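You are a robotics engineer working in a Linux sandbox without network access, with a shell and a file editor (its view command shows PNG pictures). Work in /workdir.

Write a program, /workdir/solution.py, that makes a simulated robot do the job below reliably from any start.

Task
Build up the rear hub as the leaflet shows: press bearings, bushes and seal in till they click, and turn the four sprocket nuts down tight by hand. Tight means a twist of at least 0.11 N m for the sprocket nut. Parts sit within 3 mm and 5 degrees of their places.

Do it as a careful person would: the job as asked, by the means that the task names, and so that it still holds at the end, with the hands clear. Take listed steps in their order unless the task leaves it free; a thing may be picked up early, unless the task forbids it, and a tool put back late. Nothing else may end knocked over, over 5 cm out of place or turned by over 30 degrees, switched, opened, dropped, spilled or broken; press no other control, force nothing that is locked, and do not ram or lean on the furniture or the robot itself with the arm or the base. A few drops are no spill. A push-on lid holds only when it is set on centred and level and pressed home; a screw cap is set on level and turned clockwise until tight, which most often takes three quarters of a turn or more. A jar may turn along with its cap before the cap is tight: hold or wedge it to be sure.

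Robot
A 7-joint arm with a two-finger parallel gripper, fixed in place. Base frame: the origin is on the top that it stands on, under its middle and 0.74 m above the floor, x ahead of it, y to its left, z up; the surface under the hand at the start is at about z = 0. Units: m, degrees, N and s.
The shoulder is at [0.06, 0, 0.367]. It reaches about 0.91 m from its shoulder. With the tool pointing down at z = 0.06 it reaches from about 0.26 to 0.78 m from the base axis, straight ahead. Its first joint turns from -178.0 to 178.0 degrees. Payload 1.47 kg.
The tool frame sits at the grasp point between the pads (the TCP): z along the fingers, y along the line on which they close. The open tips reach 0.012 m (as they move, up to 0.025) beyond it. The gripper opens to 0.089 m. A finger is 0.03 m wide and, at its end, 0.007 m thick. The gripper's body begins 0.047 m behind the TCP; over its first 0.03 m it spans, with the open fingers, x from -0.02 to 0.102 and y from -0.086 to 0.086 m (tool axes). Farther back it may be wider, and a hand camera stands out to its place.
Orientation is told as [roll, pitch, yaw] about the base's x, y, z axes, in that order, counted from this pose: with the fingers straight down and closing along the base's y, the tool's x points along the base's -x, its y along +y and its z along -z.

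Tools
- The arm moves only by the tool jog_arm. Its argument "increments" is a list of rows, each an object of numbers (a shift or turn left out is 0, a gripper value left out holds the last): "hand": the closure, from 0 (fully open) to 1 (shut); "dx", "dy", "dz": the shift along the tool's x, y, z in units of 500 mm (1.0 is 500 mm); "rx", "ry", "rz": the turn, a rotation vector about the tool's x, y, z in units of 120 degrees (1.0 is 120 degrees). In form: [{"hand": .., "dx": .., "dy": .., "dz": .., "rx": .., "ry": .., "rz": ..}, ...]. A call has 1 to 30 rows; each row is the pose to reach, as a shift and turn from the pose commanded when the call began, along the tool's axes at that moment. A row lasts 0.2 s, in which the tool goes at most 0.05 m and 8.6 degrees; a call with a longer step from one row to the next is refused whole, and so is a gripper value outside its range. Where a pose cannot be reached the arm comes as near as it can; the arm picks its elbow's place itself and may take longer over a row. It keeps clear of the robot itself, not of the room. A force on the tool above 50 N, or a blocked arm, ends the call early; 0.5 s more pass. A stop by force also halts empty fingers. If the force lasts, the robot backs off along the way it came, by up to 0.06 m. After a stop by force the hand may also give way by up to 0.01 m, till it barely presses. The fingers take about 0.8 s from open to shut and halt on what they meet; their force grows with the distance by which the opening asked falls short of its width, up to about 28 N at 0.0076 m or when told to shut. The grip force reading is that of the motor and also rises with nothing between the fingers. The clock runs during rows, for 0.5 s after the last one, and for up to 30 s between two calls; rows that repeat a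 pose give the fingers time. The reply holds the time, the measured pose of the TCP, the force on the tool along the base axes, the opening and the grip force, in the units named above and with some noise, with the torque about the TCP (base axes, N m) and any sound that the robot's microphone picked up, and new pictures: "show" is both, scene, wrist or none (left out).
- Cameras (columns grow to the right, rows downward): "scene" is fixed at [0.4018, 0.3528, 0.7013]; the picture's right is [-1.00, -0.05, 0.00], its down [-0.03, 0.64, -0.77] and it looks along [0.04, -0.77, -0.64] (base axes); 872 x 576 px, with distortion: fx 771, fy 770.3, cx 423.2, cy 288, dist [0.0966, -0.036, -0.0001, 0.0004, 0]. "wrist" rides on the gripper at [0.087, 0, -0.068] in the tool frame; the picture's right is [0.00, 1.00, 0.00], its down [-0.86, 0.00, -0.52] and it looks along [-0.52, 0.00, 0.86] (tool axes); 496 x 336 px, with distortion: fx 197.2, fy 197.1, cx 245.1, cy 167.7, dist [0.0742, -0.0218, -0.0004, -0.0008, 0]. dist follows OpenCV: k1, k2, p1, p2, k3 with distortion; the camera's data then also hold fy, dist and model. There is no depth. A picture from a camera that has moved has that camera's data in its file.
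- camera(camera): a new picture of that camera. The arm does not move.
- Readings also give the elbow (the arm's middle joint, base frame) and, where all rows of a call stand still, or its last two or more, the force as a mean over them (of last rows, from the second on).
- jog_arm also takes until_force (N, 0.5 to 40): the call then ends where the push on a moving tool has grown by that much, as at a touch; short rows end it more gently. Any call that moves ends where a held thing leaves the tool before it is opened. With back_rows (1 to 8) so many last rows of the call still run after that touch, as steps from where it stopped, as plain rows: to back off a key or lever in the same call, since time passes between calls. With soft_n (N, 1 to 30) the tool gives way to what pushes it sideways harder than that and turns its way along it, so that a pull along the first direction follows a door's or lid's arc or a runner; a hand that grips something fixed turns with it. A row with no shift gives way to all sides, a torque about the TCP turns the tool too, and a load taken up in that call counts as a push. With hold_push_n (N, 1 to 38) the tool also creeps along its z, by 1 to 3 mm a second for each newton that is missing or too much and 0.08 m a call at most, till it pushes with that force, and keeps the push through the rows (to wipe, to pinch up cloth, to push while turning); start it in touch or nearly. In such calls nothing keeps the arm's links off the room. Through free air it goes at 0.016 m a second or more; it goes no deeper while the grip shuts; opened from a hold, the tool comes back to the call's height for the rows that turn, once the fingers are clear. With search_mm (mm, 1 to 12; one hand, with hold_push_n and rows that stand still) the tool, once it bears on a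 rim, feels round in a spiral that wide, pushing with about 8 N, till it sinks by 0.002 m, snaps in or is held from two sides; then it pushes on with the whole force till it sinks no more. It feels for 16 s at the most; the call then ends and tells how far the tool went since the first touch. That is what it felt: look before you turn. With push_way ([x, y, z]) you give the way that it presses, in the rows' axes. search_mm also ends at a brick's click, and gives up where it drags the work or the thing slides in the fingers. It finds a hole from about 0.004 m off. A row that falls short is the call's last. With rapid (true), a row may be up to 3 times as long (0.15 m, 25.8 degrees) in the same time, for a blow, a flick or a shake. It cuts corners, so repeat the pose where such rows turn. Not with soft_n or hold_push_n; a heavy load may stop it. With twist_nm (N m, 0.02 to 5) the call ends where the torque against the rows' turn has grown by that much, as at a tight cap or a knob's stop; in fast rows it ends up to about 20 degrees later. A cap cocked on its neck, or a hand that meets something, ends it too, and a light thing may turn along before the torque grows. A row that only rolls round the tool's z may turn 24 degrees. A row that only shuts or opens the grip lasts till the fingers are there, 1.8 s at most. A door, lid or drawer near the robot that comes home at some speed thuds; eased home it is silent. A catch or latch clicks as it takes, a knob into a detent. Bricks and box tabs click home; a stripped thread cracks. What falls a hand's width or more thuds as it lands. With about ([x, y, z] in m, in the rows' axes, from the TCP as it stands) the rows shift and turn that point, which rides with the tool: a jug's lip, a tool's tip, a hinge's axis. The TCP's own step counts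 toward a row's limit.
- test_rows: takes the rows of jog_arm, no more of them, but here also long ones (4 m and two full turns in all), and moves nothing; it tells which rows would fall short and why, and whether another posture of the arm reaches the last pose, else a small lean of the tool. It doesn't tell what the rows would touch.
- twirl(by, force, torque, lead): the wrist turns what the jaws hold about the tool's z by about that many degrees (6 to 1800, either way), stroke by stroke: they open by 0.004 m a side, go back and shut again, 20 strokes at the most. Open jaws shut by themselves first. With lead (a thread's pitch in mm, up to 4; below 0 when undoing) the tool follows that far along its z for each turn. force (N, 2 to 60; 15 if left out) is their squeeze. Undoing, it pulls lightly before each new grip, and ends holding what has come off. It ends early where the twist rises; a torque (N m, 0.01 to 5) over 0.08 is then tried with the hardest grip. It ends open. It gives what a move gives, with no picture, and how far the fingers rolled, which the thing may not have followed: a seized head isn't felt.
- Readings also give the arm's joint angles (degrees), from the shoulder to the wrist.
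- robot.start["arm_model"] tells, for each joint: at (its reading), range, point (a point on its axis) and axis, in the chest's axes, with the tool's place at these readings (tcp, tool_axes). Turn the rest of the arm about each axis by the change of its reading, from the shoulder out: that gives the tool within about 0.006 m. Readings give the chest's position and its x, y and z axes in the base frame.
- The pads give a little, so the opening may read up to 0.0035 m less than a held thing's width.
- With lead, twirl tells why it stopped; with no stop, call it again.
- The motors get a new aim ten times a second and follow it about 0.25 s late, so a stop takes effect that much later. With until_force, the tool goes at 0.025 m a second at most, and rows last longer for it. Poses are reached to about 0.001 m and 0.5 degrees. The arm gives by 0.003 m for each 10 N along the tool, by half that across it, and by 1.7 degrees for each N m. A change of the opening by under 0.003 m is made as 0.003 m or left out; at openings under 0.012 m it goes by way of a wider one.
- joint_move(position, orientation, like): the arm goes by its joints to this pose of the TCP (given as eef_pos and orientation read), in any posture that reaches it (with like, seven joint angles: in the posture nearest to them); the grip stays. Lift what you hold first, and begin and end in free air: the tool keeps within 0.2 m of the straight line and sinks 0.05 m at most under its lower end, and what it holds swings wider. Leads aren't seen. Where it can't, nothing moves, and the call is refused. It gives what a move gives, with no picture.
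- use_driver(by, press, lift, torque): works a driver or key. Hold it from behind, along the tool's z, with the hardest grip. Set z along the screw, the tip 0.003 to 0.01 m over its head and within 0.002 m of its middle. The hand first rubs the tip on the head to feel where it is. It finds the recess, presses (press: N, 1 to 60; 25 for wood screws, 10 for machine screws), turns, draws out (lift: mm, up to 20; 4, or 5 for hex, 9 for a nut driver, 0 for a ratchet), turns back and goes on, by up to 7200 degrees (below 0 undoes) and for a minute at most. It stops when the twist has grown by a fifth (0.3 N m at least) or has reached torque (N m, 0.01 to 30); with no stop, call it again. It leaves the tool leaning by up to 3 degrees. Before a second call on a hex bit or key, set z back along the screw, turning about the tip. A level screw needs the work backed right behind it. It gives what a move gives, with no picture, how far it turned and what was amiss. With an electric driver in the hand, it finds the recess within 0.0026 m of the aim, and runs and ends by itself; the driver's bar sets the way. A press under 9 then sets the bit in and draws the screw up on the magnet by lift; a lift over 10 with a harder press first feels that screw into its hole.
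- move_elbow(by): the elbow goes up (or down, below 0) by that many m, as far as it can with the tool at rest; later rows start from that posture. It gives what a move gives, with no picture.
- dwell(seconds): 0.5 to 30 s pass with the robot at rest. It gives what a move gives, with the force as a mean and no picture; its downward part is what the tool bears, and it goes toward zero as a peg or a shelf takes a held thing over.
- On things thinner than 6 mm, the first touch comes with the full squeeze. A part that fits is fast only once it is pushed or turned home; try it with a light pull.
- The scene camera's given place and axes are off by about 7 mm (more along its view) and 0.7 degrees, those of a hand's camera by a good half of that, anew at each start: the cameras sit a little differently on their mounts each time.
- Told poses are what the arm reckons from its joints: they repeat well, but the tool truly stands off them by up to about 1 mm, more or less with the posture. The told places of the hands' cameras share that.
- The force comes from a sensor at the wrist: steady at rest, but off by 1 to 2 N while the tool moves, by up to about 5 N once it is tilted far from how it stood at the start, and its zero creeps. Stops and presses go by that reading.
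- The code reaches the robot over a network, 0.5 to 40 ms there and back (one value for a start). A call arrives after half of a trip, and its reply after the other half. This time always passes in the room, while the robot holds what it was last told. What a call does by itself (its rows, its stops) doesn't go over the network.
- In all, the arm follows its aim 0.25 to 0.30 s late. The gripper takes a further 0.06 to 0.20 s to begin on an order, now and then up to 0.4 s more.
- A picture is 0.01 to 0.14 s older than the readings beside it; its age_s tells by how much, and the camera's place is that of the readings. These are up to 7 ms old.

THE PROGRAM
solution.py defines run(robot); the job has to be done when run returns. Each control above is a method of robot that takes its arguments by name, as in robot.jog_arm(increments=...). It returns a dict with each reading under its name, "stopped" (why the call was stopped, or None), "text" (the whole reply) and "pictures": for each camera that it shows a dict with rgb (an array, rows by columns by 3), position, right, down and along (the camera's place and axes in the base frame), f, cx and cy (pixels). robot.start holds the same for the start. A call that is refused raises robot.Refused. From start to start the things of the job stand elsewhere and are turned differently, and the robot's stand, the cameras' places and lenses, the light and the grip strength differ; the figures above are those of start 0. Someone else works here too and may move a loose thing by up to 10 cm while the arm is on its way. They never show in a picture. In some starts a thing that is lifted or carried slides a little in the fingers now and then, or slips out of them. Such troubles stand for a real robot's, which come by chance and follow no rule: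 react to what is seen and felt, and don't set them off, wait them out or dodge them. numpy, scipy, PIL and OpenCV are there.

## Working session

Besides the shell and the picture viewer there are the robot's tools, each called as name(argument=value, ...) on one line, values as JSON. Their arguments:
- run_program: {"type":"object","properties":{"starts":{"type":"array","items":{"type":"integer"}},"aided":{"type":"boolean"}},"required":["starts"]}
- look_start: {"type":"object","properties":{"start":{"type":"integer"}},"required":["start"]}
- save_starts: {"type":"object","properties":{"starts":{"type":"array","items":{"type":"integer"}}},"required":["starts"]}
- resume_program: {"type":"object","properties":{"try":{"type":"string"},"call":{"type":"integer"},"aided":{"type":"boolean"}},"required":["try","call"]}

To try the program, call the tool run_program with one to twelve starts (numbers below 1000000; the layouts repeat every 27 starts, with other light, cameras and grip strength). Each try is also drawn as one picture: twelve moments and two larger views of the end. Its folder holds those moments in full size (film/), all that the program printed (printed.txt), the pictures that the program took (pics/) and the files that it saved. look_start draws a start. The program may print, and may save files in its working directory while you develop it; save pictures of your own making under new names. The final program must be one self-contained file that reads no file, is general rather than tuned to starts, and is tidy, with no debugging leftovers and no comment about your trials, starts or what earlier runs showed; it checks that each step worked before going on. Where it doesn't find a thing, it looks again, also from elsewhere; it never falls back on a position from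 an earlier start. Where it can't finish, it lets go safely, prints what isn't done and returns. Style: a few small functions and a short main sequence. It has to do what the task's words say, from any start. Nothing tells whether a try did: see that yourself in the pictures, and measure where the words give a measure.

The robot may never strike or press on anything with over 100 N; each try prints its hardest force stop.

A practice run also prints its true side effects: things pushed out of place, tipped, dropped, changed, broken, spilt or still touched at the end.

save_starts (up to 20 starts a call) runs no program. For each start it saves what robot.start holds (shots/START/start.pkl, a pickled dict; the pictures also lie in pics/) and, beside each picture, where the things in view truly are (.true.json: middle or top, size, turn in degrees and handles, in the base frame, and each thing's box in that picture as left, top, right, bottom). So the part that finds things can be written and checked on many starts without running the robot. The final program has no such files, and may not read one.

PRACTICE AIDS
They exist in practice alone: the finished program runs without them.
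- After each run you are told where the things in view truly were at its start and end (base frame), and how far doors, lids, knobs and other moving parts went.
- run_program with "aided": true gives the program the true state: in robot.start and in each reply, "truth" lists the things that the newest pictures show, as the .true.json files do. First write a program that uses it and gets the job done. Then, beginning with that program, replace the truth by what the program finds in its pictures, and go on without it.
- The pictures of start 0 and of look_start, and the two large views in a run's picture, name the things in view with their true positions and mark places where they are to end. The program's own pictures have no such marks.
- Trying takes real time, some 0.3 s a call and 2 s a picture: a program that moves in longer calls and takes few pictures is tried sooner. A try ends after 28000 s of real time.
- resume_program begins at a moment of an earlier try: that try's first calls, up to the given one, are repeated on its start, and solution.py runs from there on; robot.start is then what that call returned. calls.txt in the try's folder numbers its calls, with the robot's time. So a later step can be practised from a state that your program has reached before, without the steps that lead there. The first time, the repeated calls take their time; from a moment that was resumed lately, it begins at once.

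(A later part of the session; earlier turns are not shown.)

```bash
cd /workdir; cat src/25_parts.py src/28_hand.py src/30_bench.py
```

```text
# ---------------------------------------------------------------- finding the small parts

Part = namedtuple('Part', 'kind centre axis score')

# Tints of the coloured parts, taken relative to the board's wood.
WOOD_TINT = np.array([0.11, -0.22])
TINTS = {'grey': (-0.1, 0.19), 'orange': (0.49, -0.24), 'blue': (-0.58, 0.71), 'brown': (0.55, 0.02)}
TABLE_TINT = np.array([-0.31, 0.07])


def is_upright(part):
    return part.axis[2] > 0.999


def is_alike(part, other):
    return np.linalg.norm(part.centre - other.centre) < 0.004 and abs(part.axis @ other.axis) > 0.98


def ramp(value, low, high):
    return np.clip((value - low) / (high - low), 0, 1)


def blur(image, sigma):
    return cv2.GaussianBlur(np.float32(image), (0, 0), sigma)


def grown(mask, pixels):
    return cv2.dilate(np.uint8(mask), np.ones((2 * pixels + 1,) * 2, np.uint8)) > 0


def hull_mask(view, points):
    """The pixels that the convex hull of these points covers."""
    mask = np.zeros(view.rgb.shape[:2], np.uint8)
    points = points[(points - view.place) @ view.axes[:, 2] > 0.02]
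    if len(points) > 2:
        pixels = view.project(points)
        cv2.fillConvexPoly(mask, cv2.convexHull(np.int32(np.c_[pixels.real, pixels.imag].round())), 1)
    return mask > 0


def covered(view, shapes, margin=2):
    return grown(np.any([hull_mask(view, points) for points in shapes], 0), margin)


def ground_points(view, z):
    """Where each pixel's ray meets the level z."""
    rows, columns = view.rgb.shape[:2]
    pixels = grid(np.arange(rows), np.arange(columns))[:, None, ::-1].astype(np.float32)
    rays = np.c_[cv2.undistortPoints(pixels, view.lens, view.dist)[:, 0], np.ones(len(pixels))] @ view.axes.T
    return (view.place + rays * (view.place[2] - z) / np.maximum(-rays[:, 2:], 0.05)).reshape(rows, columns, 3)


def on_bench(board, spots, sure):
    """Which spots lie within the hull of those that surely show the board or the table."""
    cells = np.int32(board.local(spots)[..., :2] / MM + 600).clip(0, 1199)
    plan = np.zeros((1200, 1200), np.uint8)
    if sure.any():
        cv2.fillConvexPoly(plan, cv2.convexHull(cells[sure]), 1)
    return plan[cells[..., 1], cells[..., 0]] > 0


def usual_light(light, mask):
    """The brightness of the masked surface round each pixel."""
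    overall = np.median(light[mask]) if mask.any() else 130
    return (cv2.blur(light * mask, (61, 61)) + 0.02 * overall) / (cv2.blur(np.float32(mask), (61, 61)) + 0.02)


def look_maps(view, board, hidden):
    """For each look of part, how much each pixel speaks for it (1) or against it (-1)."""
    low = ground_points(view, 0)
    top = off_board(board, ground_points(view, BOARD_TOP)) < 0
    wooden = top | (off_board(board, low) < 0)
    rgb = blur(view.rgb, 0.6)
    tints, light = tint(rgb), rgb.mean(2)
    tints -= np.median(tints[top & ~hidden], 0) if (top & ~hidden).sum() > 500 else WOOD_TINT
    green = (np.linalg.norm(tints - TABLE_TINT, axis=2) < 0.08) & ~hidden & (off_board(board, low) < 0.2)
    bench = ~grown(~on_bench(board, low, ~grown(~green, 1) | wooden), 1)

    near_wood = blur(wooden, 2)
    greenness = np.clip(tints @ TABLE_TINT / (TABLE_TINT @ TABLE_TINT),
                        ramp(near_wood, 0.4, 0), ramp(near_wood, 1, 0.6))
    oddness = np.linalg.norm(tints - greenness[..., None] * TABLE_TINT, axis=2)
    plain = (oddness < 0.05) & bench & ~hidden
    to_wood = light / usual_light(light, plain & top)
    to_ground = np.where(wooden, to_wood, light / usual_light(light, plain & ~wooden))
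    odd = ramp(oddness, 0.04, 0.12)
    away = {look: np.linalg.norm(tints - tone, axis=2) for look, tone in TINTS.items()}
    nearest = np.min(list(away.values()), 0)
    like = {look: ramp(d, 0.4, 0.25) * ramp(d - nearest, 0.08, 0) for look, d in away.items()}
    grey = odd * like.pop('grey')
    shaded = np.where(top, 0.42, 0.25) * ramp(to_ground, 0.85, 0.6)
    maps = {look: np.maximum(share, 0.5 * grey) for look, share in like.items()}
    maps['steel'] = np.maximum(grey, shaded) * (0.75 + 0.25 * ramp(to_wood, 0.3, 0.45))
    maps['black'] = np.maximum(np.maximum(grey, shaded), top * ramp(to_wood, 0.55, 0.35)) * ramp(to_wood, 0.8, 0.5)
    maps = {look: np.float32((2 * share - 1) * bench) for look, share in maps.items()}
    maps['black'] += ~bench * (0.3 - 1.3 * ramp(to_wood, 0.45, 0.75))
    return maps


def rims(kind, centres, axes, eye):
    """As seen from the eye: the outline of a ring at each of these poses, and its near face's two edges."""
    to_eye = eye - centres
    height = (to_eye * axes).sum(1, keepdims=True)
    side = to_eye - height * axes + 1e-9
    up, front = np.where(height < 0, -axes, axes), unit(side)
    half = np.arccos(np.minimum(kind.radius / np.linalg.norm(side, axis=1, keepdims=True), 1))
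    face_shows = np.abs(height) > kind.height / 2

    def arc(start, end, count, radius, level):
        angles = (start + (end - start) * np.linspace(0, 1, count))[..., None]
        return ((centres + level * kind.height * up)[:, None]
                + radius * (np.cos(angles) * front[:, None] + np.sin(angles) * np.cross(up, front)[:, None]))

    far = arc(-half, half, 11, kind.radius, -0.5)
    near = arc(half, np.where(face_shows, 2 * np.pi - half, -half), 15, kind.radius, 0.5)
    share = np.linspace(0.2, 1, 5)[:, None]
    outline = np.concatenate([far, far[:, -1:] + share[:-1] * (near[:, :1] - far[:, -1:]),
                              near, near[:, -1:] + share * (far[:, :1] - near[:, -1:])], 1)
    return outline, arc(-half, half, 9, kind.radius, 0.5), arc(0 * half, 2 * np.pi, 15, kind.bore, 0.5), face_shows[:, 0]


def clipped_by_board(board, points, eye):
    """Moves the points that the board hides to its edge; also tells which those are."""
    through = board.local(eye + (points - eye) * (eye[2] - BOARD_TOP) / (eye[2] - points[..., 2:]))
    beyond = np.abs(through[..., :2]) - BOARD_HALF
    hidden = (points[..., 2] < BOARD_TOP - MM) & (beyond.max(-1) < 0)
    through[..., :2] -= np.sign(through[..., :2]) * beyond * (beyond == beyond.max(-1, keepdims=True))
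    return np.where(hidden[..., None], board.world(through), points), hidden


class Evidence:
    """What one wrist picture tells of small parts."""

    def __init__(self, view, board, hidden):
        self.view, self.board = view, board
        self.maps, self.known = look_maps(view, board, hidden), np.ones(hidden.shape, np.float32)
        self.forget(hidden)

    def forget(self, mask):
        """Takes pixels that something else explains out of the account."""
        self.known[mask] = 0
        self.maps = {look: image * self.known for look, image in self.maps.items()}
        self.sums = {look: image.cumsum(1) - image / 2 for look, image in self.maps.items()}

    def within(self, look, loops):
        """The sum of a look's map within each closed loop of pixels, by Green's theorem."""
        last = self.known.shape[1] - 1
        middle, rise = (loops[:, 1:] + loops[:, :-1]) / 2, np.diff(loops.imag)
        rim, axis = (sample(self.sums[look], np.clip(column, 0, last) + 1j * middle.imag)
                     for column in (middle.real, middle.real.mean(1, keepdims=True)))
        return ((rim - axis) * rise).sum(1) * np.sign((middle.real * rise).sum(1))

    def along(self, lines, weight=1):
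        """The length of each line of pixels that runs on edges."""
        middle, step = (lines[:, 1:] + lines[:, :-1]) / 2, np.diff(lines)
        return (self.view.edge_match(middle, step) * np.abs(step) * sample(self.known, middle) * weight).sum(1)

    def support(self, kind, centres, axes):
        """How much of the picture (square mm) a part at each of these poses explains."""
        view = self.view
        outline, face, bore, face_shows = rims(kind, centres, axes, view.place)
        outline, hidden = clipped_by_board(self.board, outline, view.place)
        outline, face, bore = view.project(outline), view.project(face), view.project(bore)
        pixel = np.maximum((centres - view.place) @ view.axes[:, 2], 0.05) / view.lens[0, 0] / MM
        area = self.within(kind.look, outline) - face_shows * np.minimum(self.within(kind.look, bore), 0)
        length = self.along(outline, ~hidden[:, 1:]) + face_shows * (self.along(face) + 1.5 * self.along(bore))
        return area * pixel ** 2 + 2 * length * pixel

    def outline(self, part):
        return rims(part.kind, part.centre[None], part.axis[None], self.view.place)[0][0]

    def surroundings(self, part):
        """How much the pixels just outside a part look like it, -1 to 1."""
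        outline = self.outline(part)
        return sample(self.maps[part.kind.look], self.view.project(outline + 0.005 * unit(outline - part.centre))).mean()

    def sight(self, centres):
        """How well this picture shows these spots, 0 to 1."""
        pixels = self.view.project(centres[:, None] + 0.012 * heading(np.arange(0, 360, 45)))
        return sample(self.known, pixels).mean(1) * ramp(np.linalg.norm(centres - self.view.place, axis=1), 0.45, 0.15)


def resting(kind, poses):
    """Centres and axes of a part at rest; a pose is x, y, the floor's z, and the bearing and tilt of its axis."""
    tilt = np.radians(poses[:, 4:])
    axes = np.sin(tilt) * heading(poses[:, 3]) + np.cos(tilt) * Z
    return poses[:, :3] + Z * (kind.radius * np.abs(np.sin(tilt)) + kind.height / 2 * np.abs(np.cos(tilt))), axes


def pose_scores(evidence, weights, kind, poses):
    """The pictures' support for each pose, less what speaks against the part resting so."""
    board = evidence[0].board
    centres, axes = resting(kind, poses)
    support = sum(w * e.support(kind, centres, axes) for e, w in zip(evidence, weights))
    level = heading(poses[:, 3] + 90)
    ring = heading(np.arange(0, 360, 15)) * kind.radius
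    ring = ring[:, :1] * level[:, None] + ring[:, 1:2] * np.cross(axes, level)[:, None]
    body = np.concatenate([(centres + share * kind.height * axes)[:, None] + ring for share in (-0.5, 0, 0.5)], 1)
    clear = np.maximum(off_board(board, body), body[..., 2] - BOARD_TOP).min(1) / MM
    overhang = (poses[:, 2] > 0) * off_board(board, centres) / MM
    leaning = poses[:, 4] % 90 != 0
    wrong = np.maximum([-clear - 1, overhang - 1, leaning * (clear - 2)], 0)
    return support - 15 * (wrong ** 2).sum(0) - 40 * leaning


def climb(score, pose, stride):
    """Pattern search for the best pose near this one."""
    moves = grid(*[[0, -1, 1] if s else [0] for s in stride]) * stride
    for _ in range(30):
        scores = score(pose + moves)
        pose = pose + moves[scores.argmax()]
        if scores.argmax() == 0:
            moves = moves / 2
            if moves[:, 0].max() < 0.2 * MM:
                break
    return scores.max(), pose


def postures(board, spot):
    """The ways a part may rest near a spot: floor, bearings, tilt, and the search's strides in these two."""
    edge = off_board(board, spot)
    floors = [z for z, there in ((0, edge > -0.025), (BOARD_TOP, edge < 0.025)) if there]
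    ways = [(z, [0], 0, [0, 0]) for z in floors] + [(z, range(0, 180, 20), 90, [10, 0]) for z in floors]
    return ways + [(0, range(0, 360, 45), 37, [14, 8])] * int(abs(edge - 0.01) < 0.035)


def fit_part(evidence, kinds, spot):
    """The kind and pose that best explain what the pictures show round a spot; None if nothing does."""
    sights = np.array([e.sight(spot[None])[0] for e in evidence])
    best = [i for i in np.argsort(-sights)[:4] if sights[i] > 0.15 * sights.max()]
    if not best:
        return None
    evidence, weights = [evidence[i] for i in best], sights[best] / sights[best].sum()
    ray = spot - evidence[0].view.place
    seeds = []
    for kind, (floor, bearings, tilt, stride) in product(kinds, postures(evidence[0].board, spot)):
        height = resting(kind, np.array([[0, 0, floor, 0, tilt]]))[0][0, 2]
        x, y, _ = spot + ray * (height - spot[2]) / ray[2]
        shifts = steps(0.8, 0.27) * max(kind.radius, kind.height / 2)
        poses = grid(x + shifts, y + shifts, [floor], bearings, [tilt])
        score = partial(pose_scores, evidence, weights, kind)
        scores = score(poses)
        seeds.append((scores.max(), kind, score, poses[scores.argmax()], [2 * MM, 2 * MM, 0, *stride]))
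    fits = [(*climb(*seed[2:]), seed[1]) for seed in sorted(seeds, key=lambda seed: -seed[0])[:5]]
    score, pose, kind = max(fits, key=lambda fit: fit[0])
    centres, axes = resting(kind, pose[None])
    part = Part(kind, centres[0], axes[0], score / (4 * kind.radius ** 2 / MM ** 2))
    alone = sum(w * e.surroundings(part) for e, w in zip(evidence, weights)) < 0.1
    return part if alone and part.score > 0.24 else None


def centred(part, view):
    """An upright part with its centre set by the edges on its top face."""
    top = part.centre[2] + part.kind.height / 2
    spots = grid(steps(0.002, 0.0002), steps(0.002, 0.0002), [0]) + at_height(part.centre, 0)
    match = outline_match([view], circles(*[(radius, top) for radius in part.kind.edges]), spots)
    return part._replace(centre=at_height(spots[match.argmax()], part.centre[2])) if match.max() > 0.4 else part


def likely_spots(evidence, look, spots):
    """The spots where the pictures agree on a blob of this look, the clearest first."""
    sights = np.array([e.sight(spots) for e in evidence])
    blobs = np.array([sample(blur(np.maximum(e.maps[look], 0), 3.5), e.view.project(spots)) for e in evidence])
    strength = (blobs * sights).sum(0) / (sights.sum(0) + 0.1)
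    peaks = []
    while strength.max() > 0.13 and len(peaks) < 25:
        peaks.append(spots[strength.argmax()])
        strength[gap(spots, peaks[-1]) < 0.016] = 0
    return peaks


def find_parts(evidence, spots):
    """All small parts that the pictures show among these spots."""
    spots = spots + np.outer(floor_under(evidence[0].board, spots) + 0.011, Z)
    parts = []
    for looks in (['blue'], ['orange'], ['brown'], ['black', 'steel']):
        for spot in likely_spots(evidence, looks[-1], spots):
            if all(gap(spot, part.centre) > part.kind.radius + 0.005 for part in parts):
                part = fit_part(evidence, [kind for kind in KINDS if kind.look in looks], spot)
                if part:
                    parts.append(part)
                    for e in evidence:
                        e.forget(covered(e.view, [e.outline(part)], 1))
    return parts


# ---------------------------------------------------------------- the hand's shape

OPEN = 0.0888
CAMERA = np.array([0.087, 0, -0.068])
SIGHT = np.array([-0.517, 0, 0.856])


def tip_reach(width):
    """How far the fingertips stand out beyond the TCP at this opening."""
    return np.sqrt(0.055 ** 2 - (width / 2 - 0.0089) ** 2) - 0.030


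def finger_shape(width):
    """Points on the two fingers and their links, in the tool's frame."""
    points = [(x * half, width / 2 + y * thick, tip_reach(width) - back)
              for back, half, thick in ((0, 0.015, 0.007), (0.008, 0.015, 0.007), (0.016, 0.015, 0.008),
                                        (0.026, 0.015, 0.010), (0.036, 0.016, 0.018), (0.046, 0.017, 0.029),
                                        (0.055, 0.017, 0.042), (0.07, 0.017, 0.042))
              for x in (-1, -0.5, 0, 0.5, 1) for y in (0, 0.5, 1)]
    return np.array([points, np.multiply(points, [1, -1, 1])])


def block(half_x, half_y, backs, x=0.0):
    return grid(x + np.linspace(-half_x, half_x, 4), np.linspace(-half_y, half_y, 5), -np.array(backs))


BODY_SHAPE = np.concatenate([block(0.02, 0.038, [0.047]), block(0.03, 0.045, [0.077, 0.1]),
                             block(0.038, 0.045, [0.125, 0.15, 0.18, 0.21]), block(0.045, 0.05, [0.24, 0.28, 0.31]),
                             block(0.016, 0.016, [0.057, 0.097], x=0.088)])


# ---------------------------------------------------------------- what stands where

Drum = namedtuple('Drum', 'centre axis radius height')

STAND_LOW, STAND_HIGH = np.array([-0.14, -0.12, 0.06]), np.array([0.14, 0.22, 0.10])
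SHOULDER = np.array([0.06, 0, 0])


def drum(centre, radius, low, high):
    return Drum(at_height(centre, (low + high) / 2), Z, radius, high - low)


def drum_of(part):
    return Drum(part.centre, part.axis, part.kind.radius, part.kind.height)


def drum_points(d):
    """Points on a drum's two rims."""
    across = unit(np.cross(d.axis, [0.6, 0.8, 0.1]))
    ring = d.radius * heading(np.arange(0, 360, 12))[:, :2] @ [across, np.cross(d.axis, across)]
    return np.concatenate([d.centre + end * d.height * d.axis + ring for end in (-0.5, 0.5)])


def outward(point):
    """The bearing of a point from the arm's first joint."""
    return bearing(point - SHOULDER)


PEDESTAL, COLUMN = drum(0 * Z, 0.115, 0, 0.06), drum(SHOULDER, 0.075, 0.1, 0.45)


class Piece:
    """A large thing on the board: its frame, its edges, and its bulk as (radius, top) of stacked drums."""

    def __init__(self, name, board, usual_spot, outline, bulk):
        self.name, self.outline, self.bulk = name, outline, bulk
        self.frame = Frame(*board.world([*usual_spot, 0])[:2], board.yaw)

    @property
    def top(self):
        return at_height(self.frame.origin, self.outline[0, :, 2].max())

    def drums(self):
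        return [drum(self.frame.origin, radius, BOARD_TOP, top) for radius, top in self.bulk]


class Bench:
    """The board, the hub and the loose parts, as last seen."""

    def __init__(self, board):
        self.lay_out(board)

    def lay_out(self, board):
        """Takes the large things to be at their usual spots on this board, until they are seen."""
        self.board, self.parts = board, []
        self.hub = Piece('hub', board, [0, 0.07], HUB_OUTLINE, [(0.079, 0.074), (0.064, 0.096)])
        self.carrier = Piece('carrier', board, [0.22, 0.075], CARRIER_OUTLINE, [(0.065, 0.048), (0.057, 0.068)])
        self.sprocket = Piece('sprocket', board, [-0.215, 0.05], SPROCKET_OUTLINE, [(0.077, 0.039)])
        self.battens = Piece('battens', board, [-0.215, 0.05], None, [(0.082, 0.030)])
        self.pieces = [self.hub, self.carrier, self.sprocket, self.battens]

    def drums(self, but=None):
        return ([d for piece in self.pieces if piece is not but for d in piece.drums()]
                + [drum_of(part) for part in self.parts if part is not but] + [PEDESTAL, COLUMN])

    def forget(self, thing):
        self.parts = [part for part in self.parts if part is not thing]
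        self.pieces = [piece for piece in self.pieces if piece is not thing]

    def clearance(self, points, but=None):
        """The distance from each point to the nearest thing, leaving one out."""
        centres, axes, radii, heights = (np.array(column) for column in zip(*self.drums(but)))
        offsets = points[:, None] - centres
        along = np.einsum('pdi,di->pd', offsets, axes)
        across = np.sqrt(np.maximum(np.einsum('pdi,pdi->pd', offsets, offsets) - along ** 2, 0))
        u, v, z = self.board.local(points).T
        return np.min([np.maximum(across - radii, np.abs(along) - heights / 2).min(1), z + MM,
                       np.maximum(off_board(self.board, points), z + MM - BOARD_TOP),
                       np.maximum(STAND_LOW - points, points - STAND_HIGH).max(1),
                       np.max([0.87 * (0.175 + 0.55 * z - v), z - 0.3, np.abs(u) - 0.27], 0)], 0)

    def free_spots(self):
        """Spots on the board within easy reach, the roomiest first."""
        spots = self.board.world(grid(steps(0.27, 0.015), steps(0.045, 0.015) - 0.06, [BOARD_TOP]))
        room = np.min([gap(spots, d.centre) - d.radius - 0.5 * d.height for d in self.drums()], 0)
        return spots[np.argsort(np.maximum(np.abs(gap(spots, SHOULDER) - 0.48), 0.1) - np.minimum(room, 0.05)
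                                + 0.1 * np.abs(self.board.local(spots)[:, 1] + 0.07))]
```

```bash
cd /workdir; cat src/35_arm.py src/40_plan.py
```

```text
# ---------------------------------------------------------------- the arm

DOWN = np.diag([-1.0, 1.0, -1.0])


class Pose(namedtuple('Pose', 'p R')):
    """The TCP's place and the tool's axes."""

    def shifted(self, shift):
        return Pose(self.p + shift, self.R)

    def back(self, distance):
        return self.shifted(-distance * self.R[:, 2])

    def world(self, points):
        return points @ self.R.T + self.p

    def local(self, points):
        return (points - self.p) @ self.R


def tool_axes(facing, tilt=0):
    """The camera's side points to this bearing, and the fingers lean that way from straight down."""
    return turn(Z, facing + 180) @ DOWN @ turn(Y, tilt)


class Arm:
    """The robot's controls in terms of poses in the base frame."""

    def __init__(self, robot, bench):
        self.robot, self.bench, self.load, self.clicks = robot, bench, None, 0
        model, chest = robot.start['arm_model'], np.array(robot.start['chest position'])
        self.home, self.limits = np.array(model['at']), np.array(model['range'])
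        self.pivots, self.axles = np.array(model['point']) + chest, unit(np.array(model['axis']))
        self.tool = Pose(np.array(model['tcp']) + chest, np.array(model['tool_axes']).T)
        self.note(robot.start)

    def note(self, reply, aim=None):
        """Takes in the readings, and the pose that is now commanded if the call went through."""
        self.reply, self.width, self.joints = reply, reply['width'], np.array(reply['joint angles'])
        self.pose = Pose(np.array(reply['eef_pos']),
                         Rotation.from_euler('xyz', reply['orientation'], degrees=True).as_matrix() @ DOWN)
        self.aim = aim if aim and not reply['stopped'] else self.pose
        self.clicks += 'snap' in str(reply.get('heard'))
        if reply.get('heard'): log('HEARD', reply['heard'])  # DEBUG

    @property
    def tips(self):
        """The height of the fingertips when they point straight down."""
        return self.pose.p[2] - tip_reach(self.width)

    def forward(self, joints):
        """The tool's pose, and a point on each joint's axis and its direction."""
        whole, shift, pivots, axles = np.eye(3), np.zeros(3), [], []
        for pivot, axle, spin in zip(self.pivots, self.axles, turn(self.axles, (joints - self.home)[:, None])):
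            pivots.append(whole @ pivot + shift)
            axles.append(whole @ axle)
            shift, whole = shift + whole @ (pivot - spin @ pivot), whole @ spin
        return Pose(whole @ self.tool.p + shift, whole @ self.tool.R), np.array(pivots), np.array(axles)

    def solve(self, pose):
        """Joint angles in an easy posture for this pose, or None."""
        ahead = outward(pose.back(0.15).p)
        joints = np.array([ahead, 20, 0, 115, 0, 45, wrap(ahead - bearing(pose.R[:, 1]) - 90)])
        ease = np.array([1, 1, 0.3, 1, 0.8, 1, 1])
        for _ in range(30):
            now, pivots, axles = self.forward(joints)
            error = np.r_[pose.p - now.p, 0.3 * Rotation.from_matrix(pose.R @ now.R.T).as_rotvec()]
            if error @ error < 1e-7:
                easy = 30 < joints[3] < 176 and np.all(np.abs(joints[[2, 4, 6]]) < [45, 115, 165])
                return joints if easy else None
            slopes = np.r_[np.cross(axles, now.p - pivots).T, 0.3 * axles.T] * ease
            step = slopes.T @ np.linalg.solve(slopes @ slopes.T + (1e-5 + 0.1 * error @ error) * np.eye(6), error)
            joints = np.clip(joints + np.degrees(ease * step), *(self.limits + [3, -3]).T)
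        return None

    def room(self, joints, hand, but=None):
        """The least clearance of the forearm, the gripper's body and these points of the hand."""
        pose, pivots, _ = self.forward(joints)
        forearm = np.r_[np.linspace(pivots[3], pivots[5], 6), np.linspace(pivots[5], pose.back(0.27).p, 3)]
        points = np.concatenate([forearm, pose.world(BODY_SHAPE), pose.world(hand)])
        margins = np.repeat([0.055, 0.004, 0], [len(forearm), len(BODY_SHAPE), len(hand)])
        return (self.bench.clearance(points, but) - margins).min()

    def hand(self):
        return np.concatenate([*finger_shape(self.width), *([] if self.load is None else [self.load])])

    def fits(self, pose, hand, margin, but=None):
        """Whether the arm reaches this pose with so much room."""
        if self.bench.clearance(pose.world(hand), but).min() < margin:
            return False
        joints = self.solve(pose)
        return joints is not None and self.room(joints, hand, but) >= margin - 0.001

    def raised(self, pose, height):
        """A reachable pose over this one, at least so high."""
        inward = heading(outward(pose.p)) * np.sign(0.45 - gap(pose.p, SHOULDER))
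        above = (pose.shifted(max(height - pose.p[2], 0) * Z + pull * inward) for pull in np.arange(0, 0.13, 0.02))
        return next((p for p in above if self.solve(p) is not None), None)

    def is_clear(self, route):
        hand = self.hand()
        for start, end in zip(route, route[1:]):
            count = int(np.abs(end - start).max() / 3) + 6
            rooms = [self.room(joints, hand) for joints in np.linspace(start, end, count)]
            if min(rooms) < min(0.02, rooms[0] - 0.002, rooms[-1] - 0.002):
                return False
        return True

    def travel(self, goal):
        """Goes to a pose by the joints, as high on the way as it takes to pass everything."""
        for height in (0, 0.12, 0.16, 0.2, 0.25, 0.32):
            stops = [self.raised(end, height) for end in (self.pose, goal) if end.p[2] < height - 0.01] + [goal]
            route = [None if stop is None else self.solve(stop) for stop in stops]
            if all(joints is not None for joints in route) and self.is_clear([self.joints] + route):
                try:
                    for stop, joints in zip(stops, route):
                        self.swing(stop, joints)
                    return
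                except self.robot.Refused as refusal:
                    log('refused', refusal, stop.p, joints)  # DEBUG
                    continue
        raise Lost('there is no clear way for the arm')

    def swing(self, pose, joints):
        angles = Rotation.from_matrix(pose.R @ DOWN).as_euler('xyz', degrees=True)
        self.note(self.robot.joint_move(position=pose.p.tolist(), orientation=angles.tolist(), like=joints.tolist()),
                  pose)
        if np.abs(self.joints - joints).max() > 8 or self.reply['stopped']: log('posture', joints, self.joints, self.reply['stopped'])  # DEBUG
        self.check_load()
        if np.linalg.norm(self.pose.p - pose.p) > 0.02:
            raise Lost('the arm was stopped on its way')

    def move(self, pose, step=0.025, **options):
        """Goes straight to a nearby pose; tells how far short of it the tool stopped."""
        shift = self.aim.local(pose.p)
        spin = Rotation.from_matrix(self.aim.R.T @ pose.R).as_rotvec(degrees=True)
        count = int(min(30, 1 + max(np.linalg.norm(shift) / step, np.linalg.norm(spin) / 8)))
        rows = [dict(zip(('dx', 'dy', 'dz', 'rx', 'ry', 'rz'), (np.r_[shift / 0.5, spin / 120] * share).tolist()))
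                for share in np.arange(1, count + 1) / count]
        self.note(self.robot.jog_arm(increments=rows, **options), pose)
        if self.reply['stopped'] and not options: log('stopped', self.reply['stopped'])  # DEBUG
        self.check_load()
        return np.linalg.norm(pose.p - self.pose.p)

    def feel(self, pose, force, step=0.005):
        """Goes gently toward a pose till the tool meets this force."""
        return self.move(pose, step, until_force=force)

    def search(self, force, reach):
        """Feels round for the hole under what is held, and pushes it in."""
        self.note(self.robot.jog_arm(increments=[{}] * 2, hold_push_n=force, search_mm=reach / MM,
                                     push_way=(-self.pose.R[2]).tolist()))
        self.check_load()

    def grip(self, width):
        self.load = None
        self.note(self.robot.jog_arm(increments=[{'hand': float(np.clip(1 - width / OPEN, 0, 1))}] * 2), self.aim)

    def hold(self, points):
        """Notes that the fingers now carry the thing that these points lie on."""
        self.load, self.held_width, self.held_force = self.pose.local(points), self.width, self.reply['finger_force']

    def check_load(self):
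        if self.load is not None and (self.width < 0.6 * self.held_width
                                      or self.reply['finger_force'] < 0.4 * self.held_force):
            log('lost load', self.width, self.reply['finger_force'], self.pose.p, self.reply['text'][-300:])  # DEBUG
            self.load = None
            raise Lost('the part slipped out of the fingers')

    def lift(self, height):
        """Lifts what is held straight up, after sliding it out from under the robot's stand if need be."""
        hand, start = self.hand(), self.pose.shifted(0.009 * Z)
        slides = [0 * Z] + [far * heading(way) for far in (0.02, 0.04, 0.06, 0.08, 0.1) for way in range(0, 360, 20)]
        floor = min(0.004, self.bench.clearance(start.world(hand)).min() - 0.001)

        def is_free(slide):
            path = np.r_[np.linspace(0 * Z, slide, 5), np.linspace(slide, slide + height * Z, 8)]
            return all(self.bench.clearance(start.world(hand) + shift).min() > floor for shift in path)

        slide = next(filter(is_free, slides), 0 * Z)
        if slide.any():
            self.move(start)
            self.move(start.shifted(slide), step=0.012)
        self.move(self.raised(start.shifted(slide), start.p[2] + height) or start.shifted(slide + height * Z), step=0.012)


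# ---------------------------------------------------------------- choosing grasps

# A grasp, the opening before it, and the tilt at which to stand the part down (None: it can go straight in).
Grasp = namedtuple('Grasp', 'pose width opening set_tilt')
TILTS = np.arange(-35, 56, 5)
HOVER = 0.06


def fingers(grasp):
    return np.concatenate([*finger_shape(grasp.width), *finger_shape(grasp.opening)])


def first_that_fits(arm, grasps, thing, hover=HOVER):
    """The first grasp that the arm can come to; roomy ones are preferred to the next few."""
    reach = {}

    def can_reach(pose):
        key = tuple(pose.R.round(2).flat) + tuple((pose.p / 0.01).round())
        if key not in reach:
            reach[key] = arm.solve(pose) is not None and arm.solve(pose.back(hover)) is not None
        return reach[key]

    found = []
    for cost, grasp in sorted(grasps, key=lambda entry: entry[0]):
        if found and cost > min(total for total, _ in found):
            break
        hand = fingers(grasp)
        points = grasp.pose.world(hand)
        room = arm.bench.clearance(points, thing).min()
        if room > 0.0015 and can_reach(grasp.pose) and arm.fits(grasp.pose, hand, 0.0015, thing):
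            aside = arm.bench.clearance(points + 0.004 * Z, thing).min()
            found.append((cost + 1.5 * ramp(aside, 0.005, 0.0015), grasp))
    if not found:
        raise Lost('the fingers cannot get at the part')
    return min(found, key=lambda entry: entry[0])[1]


def covered_length(line, behind_tip, aside):
    """How much of a line of contact (tool frame) lies well on the pads when its middle is placed so."""
    across_tip, across_side = np.abs(unit(line)[[0, 2]])
    share = np.linspace(-0.475, 0.475, 20)
    x, back = aside + share * line[0], behind_tip - share * line[2]
    on_pad = (np.abs(x) < 0.015 - 0.003 * across_side) & (back > 0.0025 * across_tip) & (back < 0.028)
    return on_pad.mean() * np.linalg.norm(line)


def set_down_cost(part, axis, centre, width):
    """The best tilt of the tool to stand a held part down at (its axis and centre in the tool frame), and its cost."""
    kind, angles = part.kind, np.radians(TILTS)
    up = np.c_[np.sin(angles), 0 * angles, -np.cos(angles)]
    lean = np.arccos(np.abs(up @ axis).clip(0, 1))
    bottom = up @ centre - kind.radius * np.sin(lean) - kind.height / 2 * np.cos(lean)
    drop = np.maximum(bottom + 0.015 * np.abs(up[:, 0]) - tip_reach(width) * up[:, 2] + MM, 0)
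    lean = np.degrees(lean)
    stands = lean < 0.6 * np.degrees(np.arctan2(kind.radius, kind.height / 2))
    cost = np.where(stands, (lean / 15) ** 2, 9 + (90 - lean) / 3) + drop / 0.002 + np.abs(TILTS - 5) / 50
    return TILTS[cost.argmin()], cost.min()


def small_part_grasps(part):
    """Grasps with their costs: the upright ones that suit the hub come first."""
    kind, ahead = part.kind, outward(part.centre)
    upright = is_upright(part)
    if upright:
        facings, tilts = ahead + steps(150, 15), [0, 10, 20, 30, 40, 50, -15, -30]
    else:
        facings, tilts = bearing(part.axis) + np.arange(0, 360, 180 if part.axis[2] > 0.01 else 90), TILTS
    for facing, tilt in product(facings, tilts):
        axes = tool_axes(facing, tilt)
        axis = part.axis @ axes
        by_faces = abs(axis[1]) > 0.7
        width, line = (kind.height, 2 * kind.radius * Z) if by_faces else (2 * kind.radius, kind.height * axis)
        effort = abs(wrap(facing - ahead)) / 150 + abs(tilt) / 50
        nominal = kind.hold - kind.height / 2
        holds = product(steps(0.012, 0.003), [nominal, -0.006, -0.003, 0, 0.0015, 0.003, 0.0045, 0.006, 0.009, 0.012])
        for aside, depth in holds:
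            length = covered_length(line, depth, aside)
            if length < min(0.3 * kind.height, 0.008):
                continue
            centre = np.array([aside, 0, tip_reach(width) - depth])
            if upright and tilt == 0 and aside == 0 and depth == nominal:
                set_tilt, cost = None, 0
            else:
                set_tilt, cost = set_down_cost(part, axis, centre, width)
                cost += 4 + abs(aside) / 0.012 + 3 * ramp(length, min(kind.height, 0.014), 0)
            pose = Pose(part.centre - axes @ centre, axes)
            yield cost + effort, Grasp(pose, width, width + 0.013, set_tilt)
            yield cost + effort + 1, Grasp(pose, width, width + 0.007, set_tilt)


def carrier_grasps(frame):
    """By the boss, closing between the studs; the tool leans out where it is far."""
    for quarter, skew, tilt in product(range(4), (0, -12, 12), (0, 6, 12, 18, 24)):
        facing = frame.yaw + 90 * quarter + skew
        axes, aside = tool_axes(facing, tilt), -0.006 * ramp(tilt, 0, 18)
        corner = 0.0497 + (0.015 + aside) * np.sin(np.radians(tilt))
        pose = Pose(at_height(frame.origin, corner) - axes @ [aside, 0, tip_reach(0.058)], axes)
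        cost = tilt / 6 + abs(skew) / 12 + abs(wrap(facing - outward(frame.origin))) / 90
        yield cost, Grasp(pose, 0.058, 0.07, None)


def sprocket_grasps(frame):
    """By the wall, with one finger in the hole."""
    for side, way in product(range(0, 360, 15), (-90, 90)):
        p = frame.world(0.0505 * heading(side) + (0.0325 + tip_reach(0.05)) * Z)
        facing = frame.yaw + side + way
        cost = 20 * abs(gap(p, SHOULDER) - 0.45) + abs(wrap(side, 90)) / 45 + abs(wrap(facing - outward(p))) / 200
        yield cost, Grasp(Pose(p, tool_axes(facing)), 0.05, 0.062, None)


def viewpoints(target, side, distance):
    """Poses from which the wrist camera shows a target, those that see it from this side first."""
    options = []
    for swing, tilt in product(steps(150, 30), range(-30, 61, 10)):
        axes = tool_axes(outward(target) + swing, tilt)
        for up, right in product((0, 12, 24), (0, -20, 20)):
            ray = axes @ unit(turn(Y, up) @ SIGHT + np.tan(np.radians(right)) * Y)
            miss = np.degrees(np.arccos(np.clip(-ray @ unit(side), -1, 1)))
            cost = miss + abs(swing) / 10 + abs(up - 6) / 3 + abs(right) / 3 + abs(tilt - 10) / 10
            options.append((cost, Pose(target - distance * ray - axes @ CAMERA, axes)))
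    return [pose for _, pose in sorted(options, key=lambda option: option[0])]
```

```bash
cd /workdir; cat src/45_eyes.py; cat src/60_main.py
```

```text
# ---------------------------------------------------------------- looking

def look_alikes(kind):
    return [other for other in KINDS if other.look == kind.look or {other.look, kind.look} == {'black', 'steel'}]


class Eyes:
    """Takes pictures with the wrist camera and keeps the bench up to date."""

    def __init__(self, arm):
        self.arm, self.bench, self.mount = arm, arm.bench, np.zeros(6)

    def view(self):
        """A picture from where the hand is, less what the hand and its load cover."""
        arm = self.arm
        reply = arm.robot.camera(camera='wrist')
        TRUTH[0] = reply.get('truth') or []; keep(reply['pictures']['wrist'], arm)  # DEBUG
        view = View(reply['pictures']['wrist'], self.mount)
        shapes = [finger[i:i + 30] for finger in finger_shape(arm.width) for i in range(0, len(finger) - 15, 15)]
        shapes += [block(0.03, 0.045, [0.045, 0.06])] + ([] if arm.load is None else [arm.load])
        view.blank(covered(view, [arm.pose.world(shape) for shape in shapes]))
        return view

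    def evidence(self, view, known=()):
        """What a picture shows beside the large things and these known parts."""
        drums = [d for piece in self.bench.pieces for d in piece.drums()] + [drum(0.02 * (X + Y), 0.135, 0, 0.06)]
        shapes = [drum_points(d) for d in drums] + [grid(*np.c_[STAND_LOW, STAND_HIGH])]
        evidence = Evidence(view, self.bench.board, covered(view, shapes) | (view.shown == 0))
        if known:
            evidence.forget(covered(view, [drum_points(drum_of(part)) for part in known], 0))
        return evidence

    def look(self, target, side=Z, distance=0.24, but=None):
        """A picture of a spot, from as near to this side as the arm can get a clear sight."""
        arm, hand = self.arm, self.arm.hand()
        for pose in viewpoints(target, side, distance):
            sight = np.linspace(pose.world(CAMERA), target, 12)[:-2]
            if self.bench.clearance(sight, but).min() > 0.005 and arm.fits(pose, hand, 0.03):
                arm.travel(pose)
                return self.view()
        raise Lost('the camera cannot be brought to a spot')

    def scan(self, row):
        """Pictures all along the board, at this distance from its middle line."""
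        targets = self.bench.board.world(grid(np.linspace(-0.3, 0.36, 6), [row], [BOARD_TOP]))
        views = []
        for target in sorted(targets, key=lambda t: gap(t, min(targets[[0, -1]], key=partial(gap, self.arm.pose.p)))):
            with suppress(Lost):
                views.append(self.look(target, Z + 0.25 * heading(outward(target)), 0.26))
        return views

    def first_sight_of_hub(self):
        hub = self.bench.hub
        for shift in (0, 0.08, -0.08):
            target = hub.top + shift * self.bench.board.axes[:, 0]
            view = self.look(target, Z + 0.6 * heading(outward(target)), 0.23, hub)
            match, frame, mount = find_hub_roughly(view, target)
            log('hub roughly', match, frame.pose, mount)  # DEBUG
            if match > 0.45:
                hub.frame, self.mount = frame, mount
                return view
        raise Trouble('the hub is not in sight')

    def get_bearings(self):
        """Calibrates the wrist camera on the hub and the board, and finds everything."""
        bench, hub = self.bench, self.bench.hub
        hub_views = [self.first_sight_of_hub()]
        for swing in (110, -110):
            axes = tool_axes(outward(hub.top) + swing)
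            self.arm.travel(Pose(hub.top - axes @ (CAMERA + 0.16 * SIGHT), axes))
            hub_views.append(self.view())
        views = self.scan(FRONT_ROW)
        frame, board, self.mount = calibrate(hub_views, views, hub.frame, bench.board, self.mount)
        log('calibrated', frame.pose, board.pose, self.mount)  # DEBUG
        bench.lay_out(board)
        bench.hub.frame = frame
        self.locate(bench.sprocket)
        self.locate(bench.carrier)
        self.take_stock(views)

    def take_stock(self, views, back_too=False):
        """Finds the loose small parts in these pictures."""
        rows = steps(0.25, 0.003) if back_too else steps(0.19, 0.003) - 0.06
        spots = self.bench.board.world(grid(steps(0.45, 0.003), rows, [0]))
        self.bench.parts = find_parts([self.evidence(view) for view in views], spots)
        for part in self.bench.parts: log('  ', brief(part))  # DEBUG

    def confirm(self, piece):
        """Whether a picture from here shows a large thing about where it was; notes its exact place."""
        frame = piece.frame
        match, found = find_outline([self.view()], piece.outline, frame.origin, 0.01, frame.yaw + steps(6, 3))
        log('confirm', piece.name, match, (found.pose - frame.pose) * [1e3, 1e3, 1], 'yaw', found.yaw, true_near(found.origin, {'hub': 'rear hub', 'carrier': 'sprocket carrier'}.get(piece.name, 'gold')))  # DEBUG
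        if match > GOOD_MATCH:
            piece.frame = found
        return match > GOOD_MATCH

    def locate(self, piece):
        """Searches for a large thing round where it was, from several sides if need be."""
        frame, ahead = piece.frame, outward(piece.top)
        for lean, way in ((0.3, 0), (0.5, 90), (0.5, -90), (0.5, 180)):
            with suppress(Lost):
                view = self.look(piece.top, Z + lean * heading(ahead + way), 0.21, piece)
                match, found = find_outline([view], piece.outline, frame.origin, 0.12, frame.yaw + steps(45, 5))
                log('locate', piece.name, match, (found.pose - frame.pose) * [1e3, 1e3, 1], 'yaw', found.yaw, true_near(found.origin, {'hub': 'rear hub', 'carrier': 'sprocket carrier'}.get(piece.name, 'gold')))  # DEBUG
                if match > GOOD_MATCH:
                    piece.frame = found
                    return
        raise Trouble(f'the {piece.name} is not in sight')

    def refit(self, part, views):
        """The part as these pictures show it, or None where they do not; notes it on the bench."""
        self.bench.forget(part)
        evidence = [self.evidence(view, self.bench.parts) for view in views]
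        seen = fit_part(evidence, look_alikes(part.kind), part.centre)
        log('refit', len(views), brief(seen), seen and (seen.centre - part.centre) * 1e3, true_near((seen or part).centre))  # DEBUG
        if seen:
            seen = centred(seen, views[-1]) if is_upright(seen) else seen
            if is_upright(seen): log('  centred', true_near(seen.centre))  # DEBUG
            self.bench.parts.append(seen)
        return seen

    def side_views(self, part):
        """Two close pictures from different sides, to tell how a part lies or leans."""
        views = []
        for way in (60, -60):
            with suppress(Lost):
                views.append(self.look(part.centre, Z + 0.7 * heading(outward(part.centre) + way), 0.18, part))
        return views


# ---------------------------------------------------------------- the job

def see_board(robot):
    """The board's frame from the scene camera; the arm draws back if it is in the way."""
    picture = robot.start['pictures']['scene']
    for _ in range(3):
        board = find_board(View(picture))
        if board:
            return board
        picture = robot.jog_arm(increments=[{'dz': -0.05}, {'dz': -0.1}], show='scene')['pictures']['scene']
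    raise Trouble('the board is not in sight')


def persist(step, fitter):
    """Runs a step, anew after each mishap."""
    for _ in range(7):
        try:
            return step()
        except Lost as mishap:
            print('Again:', mishap)
            log('AGAIN', mishap)  # DEBUG
            fitter.recover()
    raise Trouble('too many mishaps')


def run(robot):
    robot = Counted(robot)  # DEBUG
    arm = Arm(robot, Bench(see_board(robot)))
    CLOCK[0] = arm  # DEBUG
    eyes = Eyes(arm)
    if not resumed(eyes):  # DEBUG
        arm.grip(0)
        eyes.get_bearings()
    fitter = Fitter(arm, eyes)
    if TRIAL: return TRIAL(fitter)  # DEBUG
    todo = fitter.steps()
    del todo[:FIRST]  # DEBUG
    try:
        while todo:
            checkpoint(eyes, 15 - len(todo), todo[0][0])  # DEBUG
            persist(todo[0][1], fitter)
            del todo[0]
    except Trouble as trouble:
        print(f'Stopped: {trouble}. Not done:', ', '.join(name for name, _ in todo))
    arm.move(arm.pose.shifted(0.05 * Z))
```

```bash
cd /workdir; cat src/50_skills.py
```

```text
# ---------------------------------------------------------------- handling

SEAL_GRIP = 0.040    # the seal is only lightly squeezed, so that it stays round
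SLOW = 0.0005       # a row so short that a touch tilts nothing in the fingers


def effort(part):
    return abs(gap(part.centre, SHOULDER) - 0.48) + (not is_upright(part)) + 0.3 * ramp(part.score, 0.6, 0.2)


class Fitter:
    """Takes the parts to the hub."""

    def __init__(self, arm, eyes):
        self.arm, self.eyes, self.bench, self.hub = arm, eyes, arm.bench, arm.bench.hub
        self.held = None    # the small part in the fingers, in the tool's frame

    def choose(self, kind):
        """The handiest loose part of a kind; looks over the table anew if none is known."""
        for rows in ([], [FRONT_ROW], [FRONT_ROW, BACK_ROW]):
            if rows:
                self.arm.grip(0)
                self.eyes.take_stock([view for row in rows for view in self.eyes.scan(row)], len(rows) > 1)
            parts = [part for part in self.bench.parts if part.kind == kind]
            if parts:
                return min(parts, key=effort)
        raise Trouble(f'no {kind.name} is in sight')

    def approach(self, part):
        """Brings the open hand over a part and looks again; gives the part as seen and its grasp."""
        kind, views = part.kind, []
        if not is_upright(part):
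            views = self.eyes.side_views(part)
            part = self.eyes.refit(part, views)
        for _ in range(3):
            if part is None or part.kind != kind:
                break
            grasp = first_that_fits(self.arm, small_part_grasps(part), part)
            log('grasp', grasp.pose.local(part.centre), 'facing', wrap(bearing(grasp.pose.R[:, 1]) + 90 - outward(part.centre)), 'tilt', np.degrees(np.arcsin(grasp.pose.R[2, 0])), grasp.opening, grasp.set_tilt)  # DEBUG
            self.arm.grip(grasp.opening)
            self.arm.travel(grasp.pose.back(HOVER))
            views.append(self.eyes.view())
            planned, part = part, self.eyes.refit(part, views[-1:])
            if part and len(views) > 1 and gap(part.centre, planned.centre) < 0.008:
                part = self.eyes.refit(part, views)
            if part and part.kind == kind and is_alike(part, planned):
                return part, grasp._replace(pose=grasp.pose.shifted(part.centre - planned.centre))
        raise Lost(f'the {kind.name} is not where it was')

    def close_on(self, grasp, name, squeeze=0.0):
        """Goes in from the hover and shuts the fingers; checks that they hold the right width."""
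        arm = self.arm
        short = arm.feel(grasp.pose, 5)
        if short < 0.003:
            arm.grip(squeeze)
        log('closed', name, 'short', short, 'w', arm.width, arm.reply['finger_force'], arm.reply['force'])  # DEBUG
        if short >= 0.003 or not -0.007 < arm.width - grasp.width < 0.003 or arm.reply['finger_force'] < 2:
            arm.grip(grasp.opening)
            arm.move(grasp.pose.back(HOVER))
            raise Lost(f'the fingers missed the {name}')

    def pick(self, part, grasp):
        self.close_on(grasp, part.kind.name, SEAL_GRIP if part.kind is SEAL else 0)
        self.bench.forget(part)
        self.held = part._replace(centre=self.arm.pose.local(part.centre), axis=part.axis @ self.arm.pose.R)
        self.arm.hold(drum_points(drum_of(part)))
        self.arm.lift(0.04)

    def fetch(self, kind):
        """Picks up a part of a kind, upright and held so that it can go straight in."""
        for _ in range(5):
            part, grasp = self.approach(self.choose(kind))
            self.pick(part, grasp)
            if grasp.set_tilt is None:
                return
            self.stand_down(grasp.set_tilt)
        raise Lost(f'the {kind.name} will not stand upright')

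    def stand_down(self, tilt):
        """Stands the held part on a free spot of the board, with the tool at this tilt."""
        arm, held, opening = self.arm, self.held, max(self.arm.width, 2 * self.held.kind.radius) + 0.01
        hand = np.concatenate([*finger_shape(arm.width), *finger_shape(opening)])
        for spot, swing in product(self.bench.free_spots()[:40], (0, 45, -45, 90, -90)):
            axes = tool_axes(outward(spot) + swing, tilt)
            lowest = (np.r_[arm.load, hand] @ axes[2]).min()
            pose = Pose(at_height(spot - axes @ held.centre, BOARD_TOP - lowest), axes)
            if arm.fits(pose.shifted(0.01 * Z), hand, 0.009) and arm.solve(pose.back(0.04)) is not None:
                break
        else:
            raise Trouble('there is no free spot on the board')
        arm.travel(pose.shifted(0.025 * Z))
        short = arm.feel(pose.shifted(-0.008 * Z), 3)
        log('stood down', spot, 'short', short - 0.008, 'w', arm.width)  # DEBUG
        arm.grip(opening)
        arm.move(arm.pose.back(0.04), step=0.012)
        self.bench.parts.append(Part(held.kind, spot + held.kind.height / 2 * Z, Z, 1))

    def over(self, place, height, width=None):
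        """The upright pose that puts the fingertips at this height over a place on the hub."""
        p = self.hub.frame.world(place)
        return Pose(at_height(p, height + tip_reach(width or self.arm.width)), tool_axes(outward(self.hub.top)))

    def hover(self, place):
        """Goes over a place on the hub and makes sure of where the hub stands."""
        for _ in range(3):
            hang = 0 if self.arm.load is None else self.arm.load[:, 2].max() - tip_reach(self.arm.width)
            self.arm.travel(self.over(place, self.hub.bulk[-1][1] + max(hang + 0.015, 0.035)))
            if self.eyes.confirm(self.hub):
                return
            self.eyes.locate(self.hub)
        raise Lost('the hub is not where it was')

    def insert(self, kind, place, rim, depth=None):
        """Feels a part into the hole at a place on the hub, so deep or till the fingers bear, and lets go."""
        arm, hang = self.arm, kind.height - kind.hold
        self.fetch(kind)
        self.hover(place)
        arm.feel(self.over(place, rim + hang + 0.003), 4)
        arm.feel(self.over(place, rim + hang - 0.003), 2, SLOW)
        log('lowered', kind.name, 'bottom', (arm.tips - hang - rim) * 1e3, said(arm.reply))  # DEBUG
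        arm.search(3, 0.004)
        sunk = rim + hang - arm.tips
        log('searched', 'sunk', sunk * 1e3, (arm.pose.p - self.over(place, rim).p)[:2] * 1e3, said(arm.reply))  # DEBUG
        if sunk < (depth or hang) - 0.002:
            arm.lift(0.03)
            raise Lost(f'the {kind.name} does not go in')
        arm.grip(max(arm.width, 2 * kind.radius) + 0.008)

    def take_out(self, kind, place, rim):
        """Lifts a part that has jammed in its hole."""
        grasp = Grasp(self.over(place, rim + 0.002, 2 * kind.radius), 2 * kind.radius, 2 * kind.radius + 0.014, 0)
        self.arm.grip(grasp.opening)
        self.pick(Part(kind, grasp.pose.p - (tip_reach(grasp.width) + 0.002) * Z, Z, 1), grasp)
        raise Lost(f'the {kind.name} went in askew')

    def rise(self):
        """Takes the empty fingers straight up, clear of the hub."""
        self.arm.move(self.arm.aim.shifted(max(self.hub.bulk[-1][1] + 0.009 - self.arm.tips, 0) * Z))

    def touch(self, place, height, width=0.0):
        """Sets the fingertips lightly on a place of the hub; tells how far over this height they bear."""
        arm = self.arm
        self.rise()
        arm.grip(width)
        arm.move(self.over(place, arm.tips))
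        arm.feel(self.over(place, height - 0.004), 3, 2 * SLOW)
        log('touch', 'off', (arm.tips - height) * 1e3, said(arm.reply))  # DEBUG
        return arm.tips - height

    def press(self, force):
        self.arm.feel(self.arm.pose.shifted(-0.02 * Z), force, 0.002)
        log('press', force, self.arm.tips, said(self.arm.reply))  # DEBUG

    def press_in(self, kind, place, rim, top):
        """Sets a part into its hole and presses it till it clicks; its top is then at this height."""
        self.insert(kind, place, rim)
        clicks = self.arm.clicks
        if self.touch(place, top, 0.02 if kind is SEAL else 0) > 0.005:
            self.rise()
            self.take_out(kind, place, rim)
        for force in (34, 38, 40):
            self.press(force)
            if self.arm.clicks > clicks:
                return self.rise()
        raise Trouble(f'the {kind.name} does not click')

    def take_piece(self, piece, grasps):
        """Picks up the carrier or the sprocket; gives the hand's pose in the piece's frame."""
        arm = self.arm
        arm.grip(0.06)
        self.hover(0 * Z)
        for _ in range(4):
            grasp, before = first_that_fits(arm, grasps(piece.frame), piece, 0.05), piece.frame
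            arm.grip(grasp.opening)
            arm.travel(grasp.pose.back(0.05))
            if not self.eyes.confirm(piece):
                self.eyes.locate(piece)
            elif gap(piece.frame.origin, before.origin) < 0.003:
                break
        else:
            raise Lost(f'the {piece.name} is not where it was')
        self.close_on(grasp._replace(pose=piece.frame.carry(before.relate(grasp.pose))), piece.name)
        self.held = None
        self.bench.forget(piece)
        arm.hold(np.concatenate([drum_points(d) for d in piece.drums()]) + 0.006 * Z)
        grip = piece.frame.relate(arm.pose)
        arm.lift(0.04)
        return grip

    def mount(self, piece, grasps, rise, clear):
        """Lowers the carrier or the sprocket by so much from clear above the hub to this rise over its old height."""
        arm, grip = self.arm, self.take_piece(piece, grasps)
        x, y, yaw = self.hub.frame.pose
        poses = [Frame(x, y, yaw + quarter).carry(grip).shifted(rise * Z) for quarter in range(0, 360, 90)]
        poses = [pose for pose in poses if arm.solve(pose) is not None and arm.solve(pose.shifted(clear * Z)) is not None]
        seat = min(poses, key=lambda pose: np.abs(arm.solve(pose)[[2, 4, 6]]).sum())
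        arm.travel(seat.shifted(clear * Z))
        arm.feel(seat.shifted(-0.005 * Z), 12)
        log('mounted', piece.name, (arm.pose.p - seat.p) * 1e3, said(arm.reply))  # DEBUG
        for twist in (0, 1.5, -1.5):
            if arm.pose.p[2] > seat.p[2] + 0.002:
                arm.move(Pose(at_height(seat.p, arm.pose.p[2] + 0.002), turn(Z, twist) @ seat.R))
                arm.search(10, 0.004)
                log('searched', (arm.pose.p - seat.p) * 1e3, said(arm.reply))  # DEBUG
        if arm.pose.p[2] > seat.p[2] + 0.003:
            raise Trouble(f'the {piece.name} does not go on')
        arm.grip(arm.width + 0.009)

    def fit_tube(self):
        self.insert(TUBE, 0 * Z, HUB_TOP)
        self.rise()

    def fit_carrier(self):
        self.mount(self.bench.carrier, carrier_grasps, CARRIER_RISE, 0.04)
        self.hub.outline, self.hub.bulk = MOUNTED_OUTLINE, self.hub.bulk + [(0.065, 0.11), (0.057, 0.129)]
        self.rise()

    def fit_sprocket(self):
        self.mount(self.bench.sprocket, sprocket_grasps, BOSS_TOP + 0.0005 - 0.0325, 0.03)
        self.hub.outline, self.hub.bulk = WHEEL_OUTLINE, self.hub.bulk[:2] + [(0.077, 0.116), (0.062, 0.129)]
        for side in (0, 180):
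            if self.touch(0.054 * heading(side), SPROCKET_TOP) > 0.002:
                raise Trouble('the sprocket does not lie flat')
        self.rise()

    def fit_nut(self, place):
        arm = self.arm
        self.insert(NUT, place, STUD_TOP, 0.004)
        if QUICK: return self.rise()  # DEBUG
        for by, lead in [(1440, 1.5)] + [(720, 0.3)] * 4:
            arm.note(arm.robot.twirl(by=by, torque=0.18, lead=lead))
            log('twirl', arm.tips, arm.joints, said(arm.reply))  # DEBUG
            if arm.reply['stopped']:
                break
        self.touch(place, STUD_TOP)
        self.rise()

    def fit_collar(self):
        self.insert(COLLAR, 0 * Z, BOSS_TOP, 0.008)
        self.hub.bulk = self.hub.bulk + [(0.015, 0.137)]
        self.touch(0 * Z, COLLAR_TOP)
        self.press(10)
        self.rise()

    def recover(self):
        """After a mishap: stands down what is still held and forgets where the loose parts were."""
        if self.arm.load is not None and self.held:
            self.stand_down(0)
        else:
            self.bench.parts = []

    def steps(self):
        pockets, studs = ([radius * heading(45 + 90 * i) for i in range(4)] for radius in (POCKET_CIRCLE, STUD_CIRCLE))
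        return [('spacer tube', self.fit_tube),
                ('orange bearing', partial(self.press_in, ORANGE, 0 * Z, HUB_TOP, HUB_TOP)),
                *[('drive bush', partial(self.press_in, BUSH, place, HUB_TOP, BUSH_TOP)) for place in pockets],
                ('carrier', self.fit_carrier),
                ('blue bearing', partial(self.press_in, BLUE, 0 * Z, BOSS_TOP, BLUE_TOP)),
                ('dust seal', partial(self.press_in, SEAL, 0 * Z, BOSS_TOP, BOSS_TOP)),
                ('sprocket', self.fit_sprocket),
                *[('sprocket nut', partial(self.fit_nut, place)) for place in studs],
                ('axle collar', self.fit_collar)]
```

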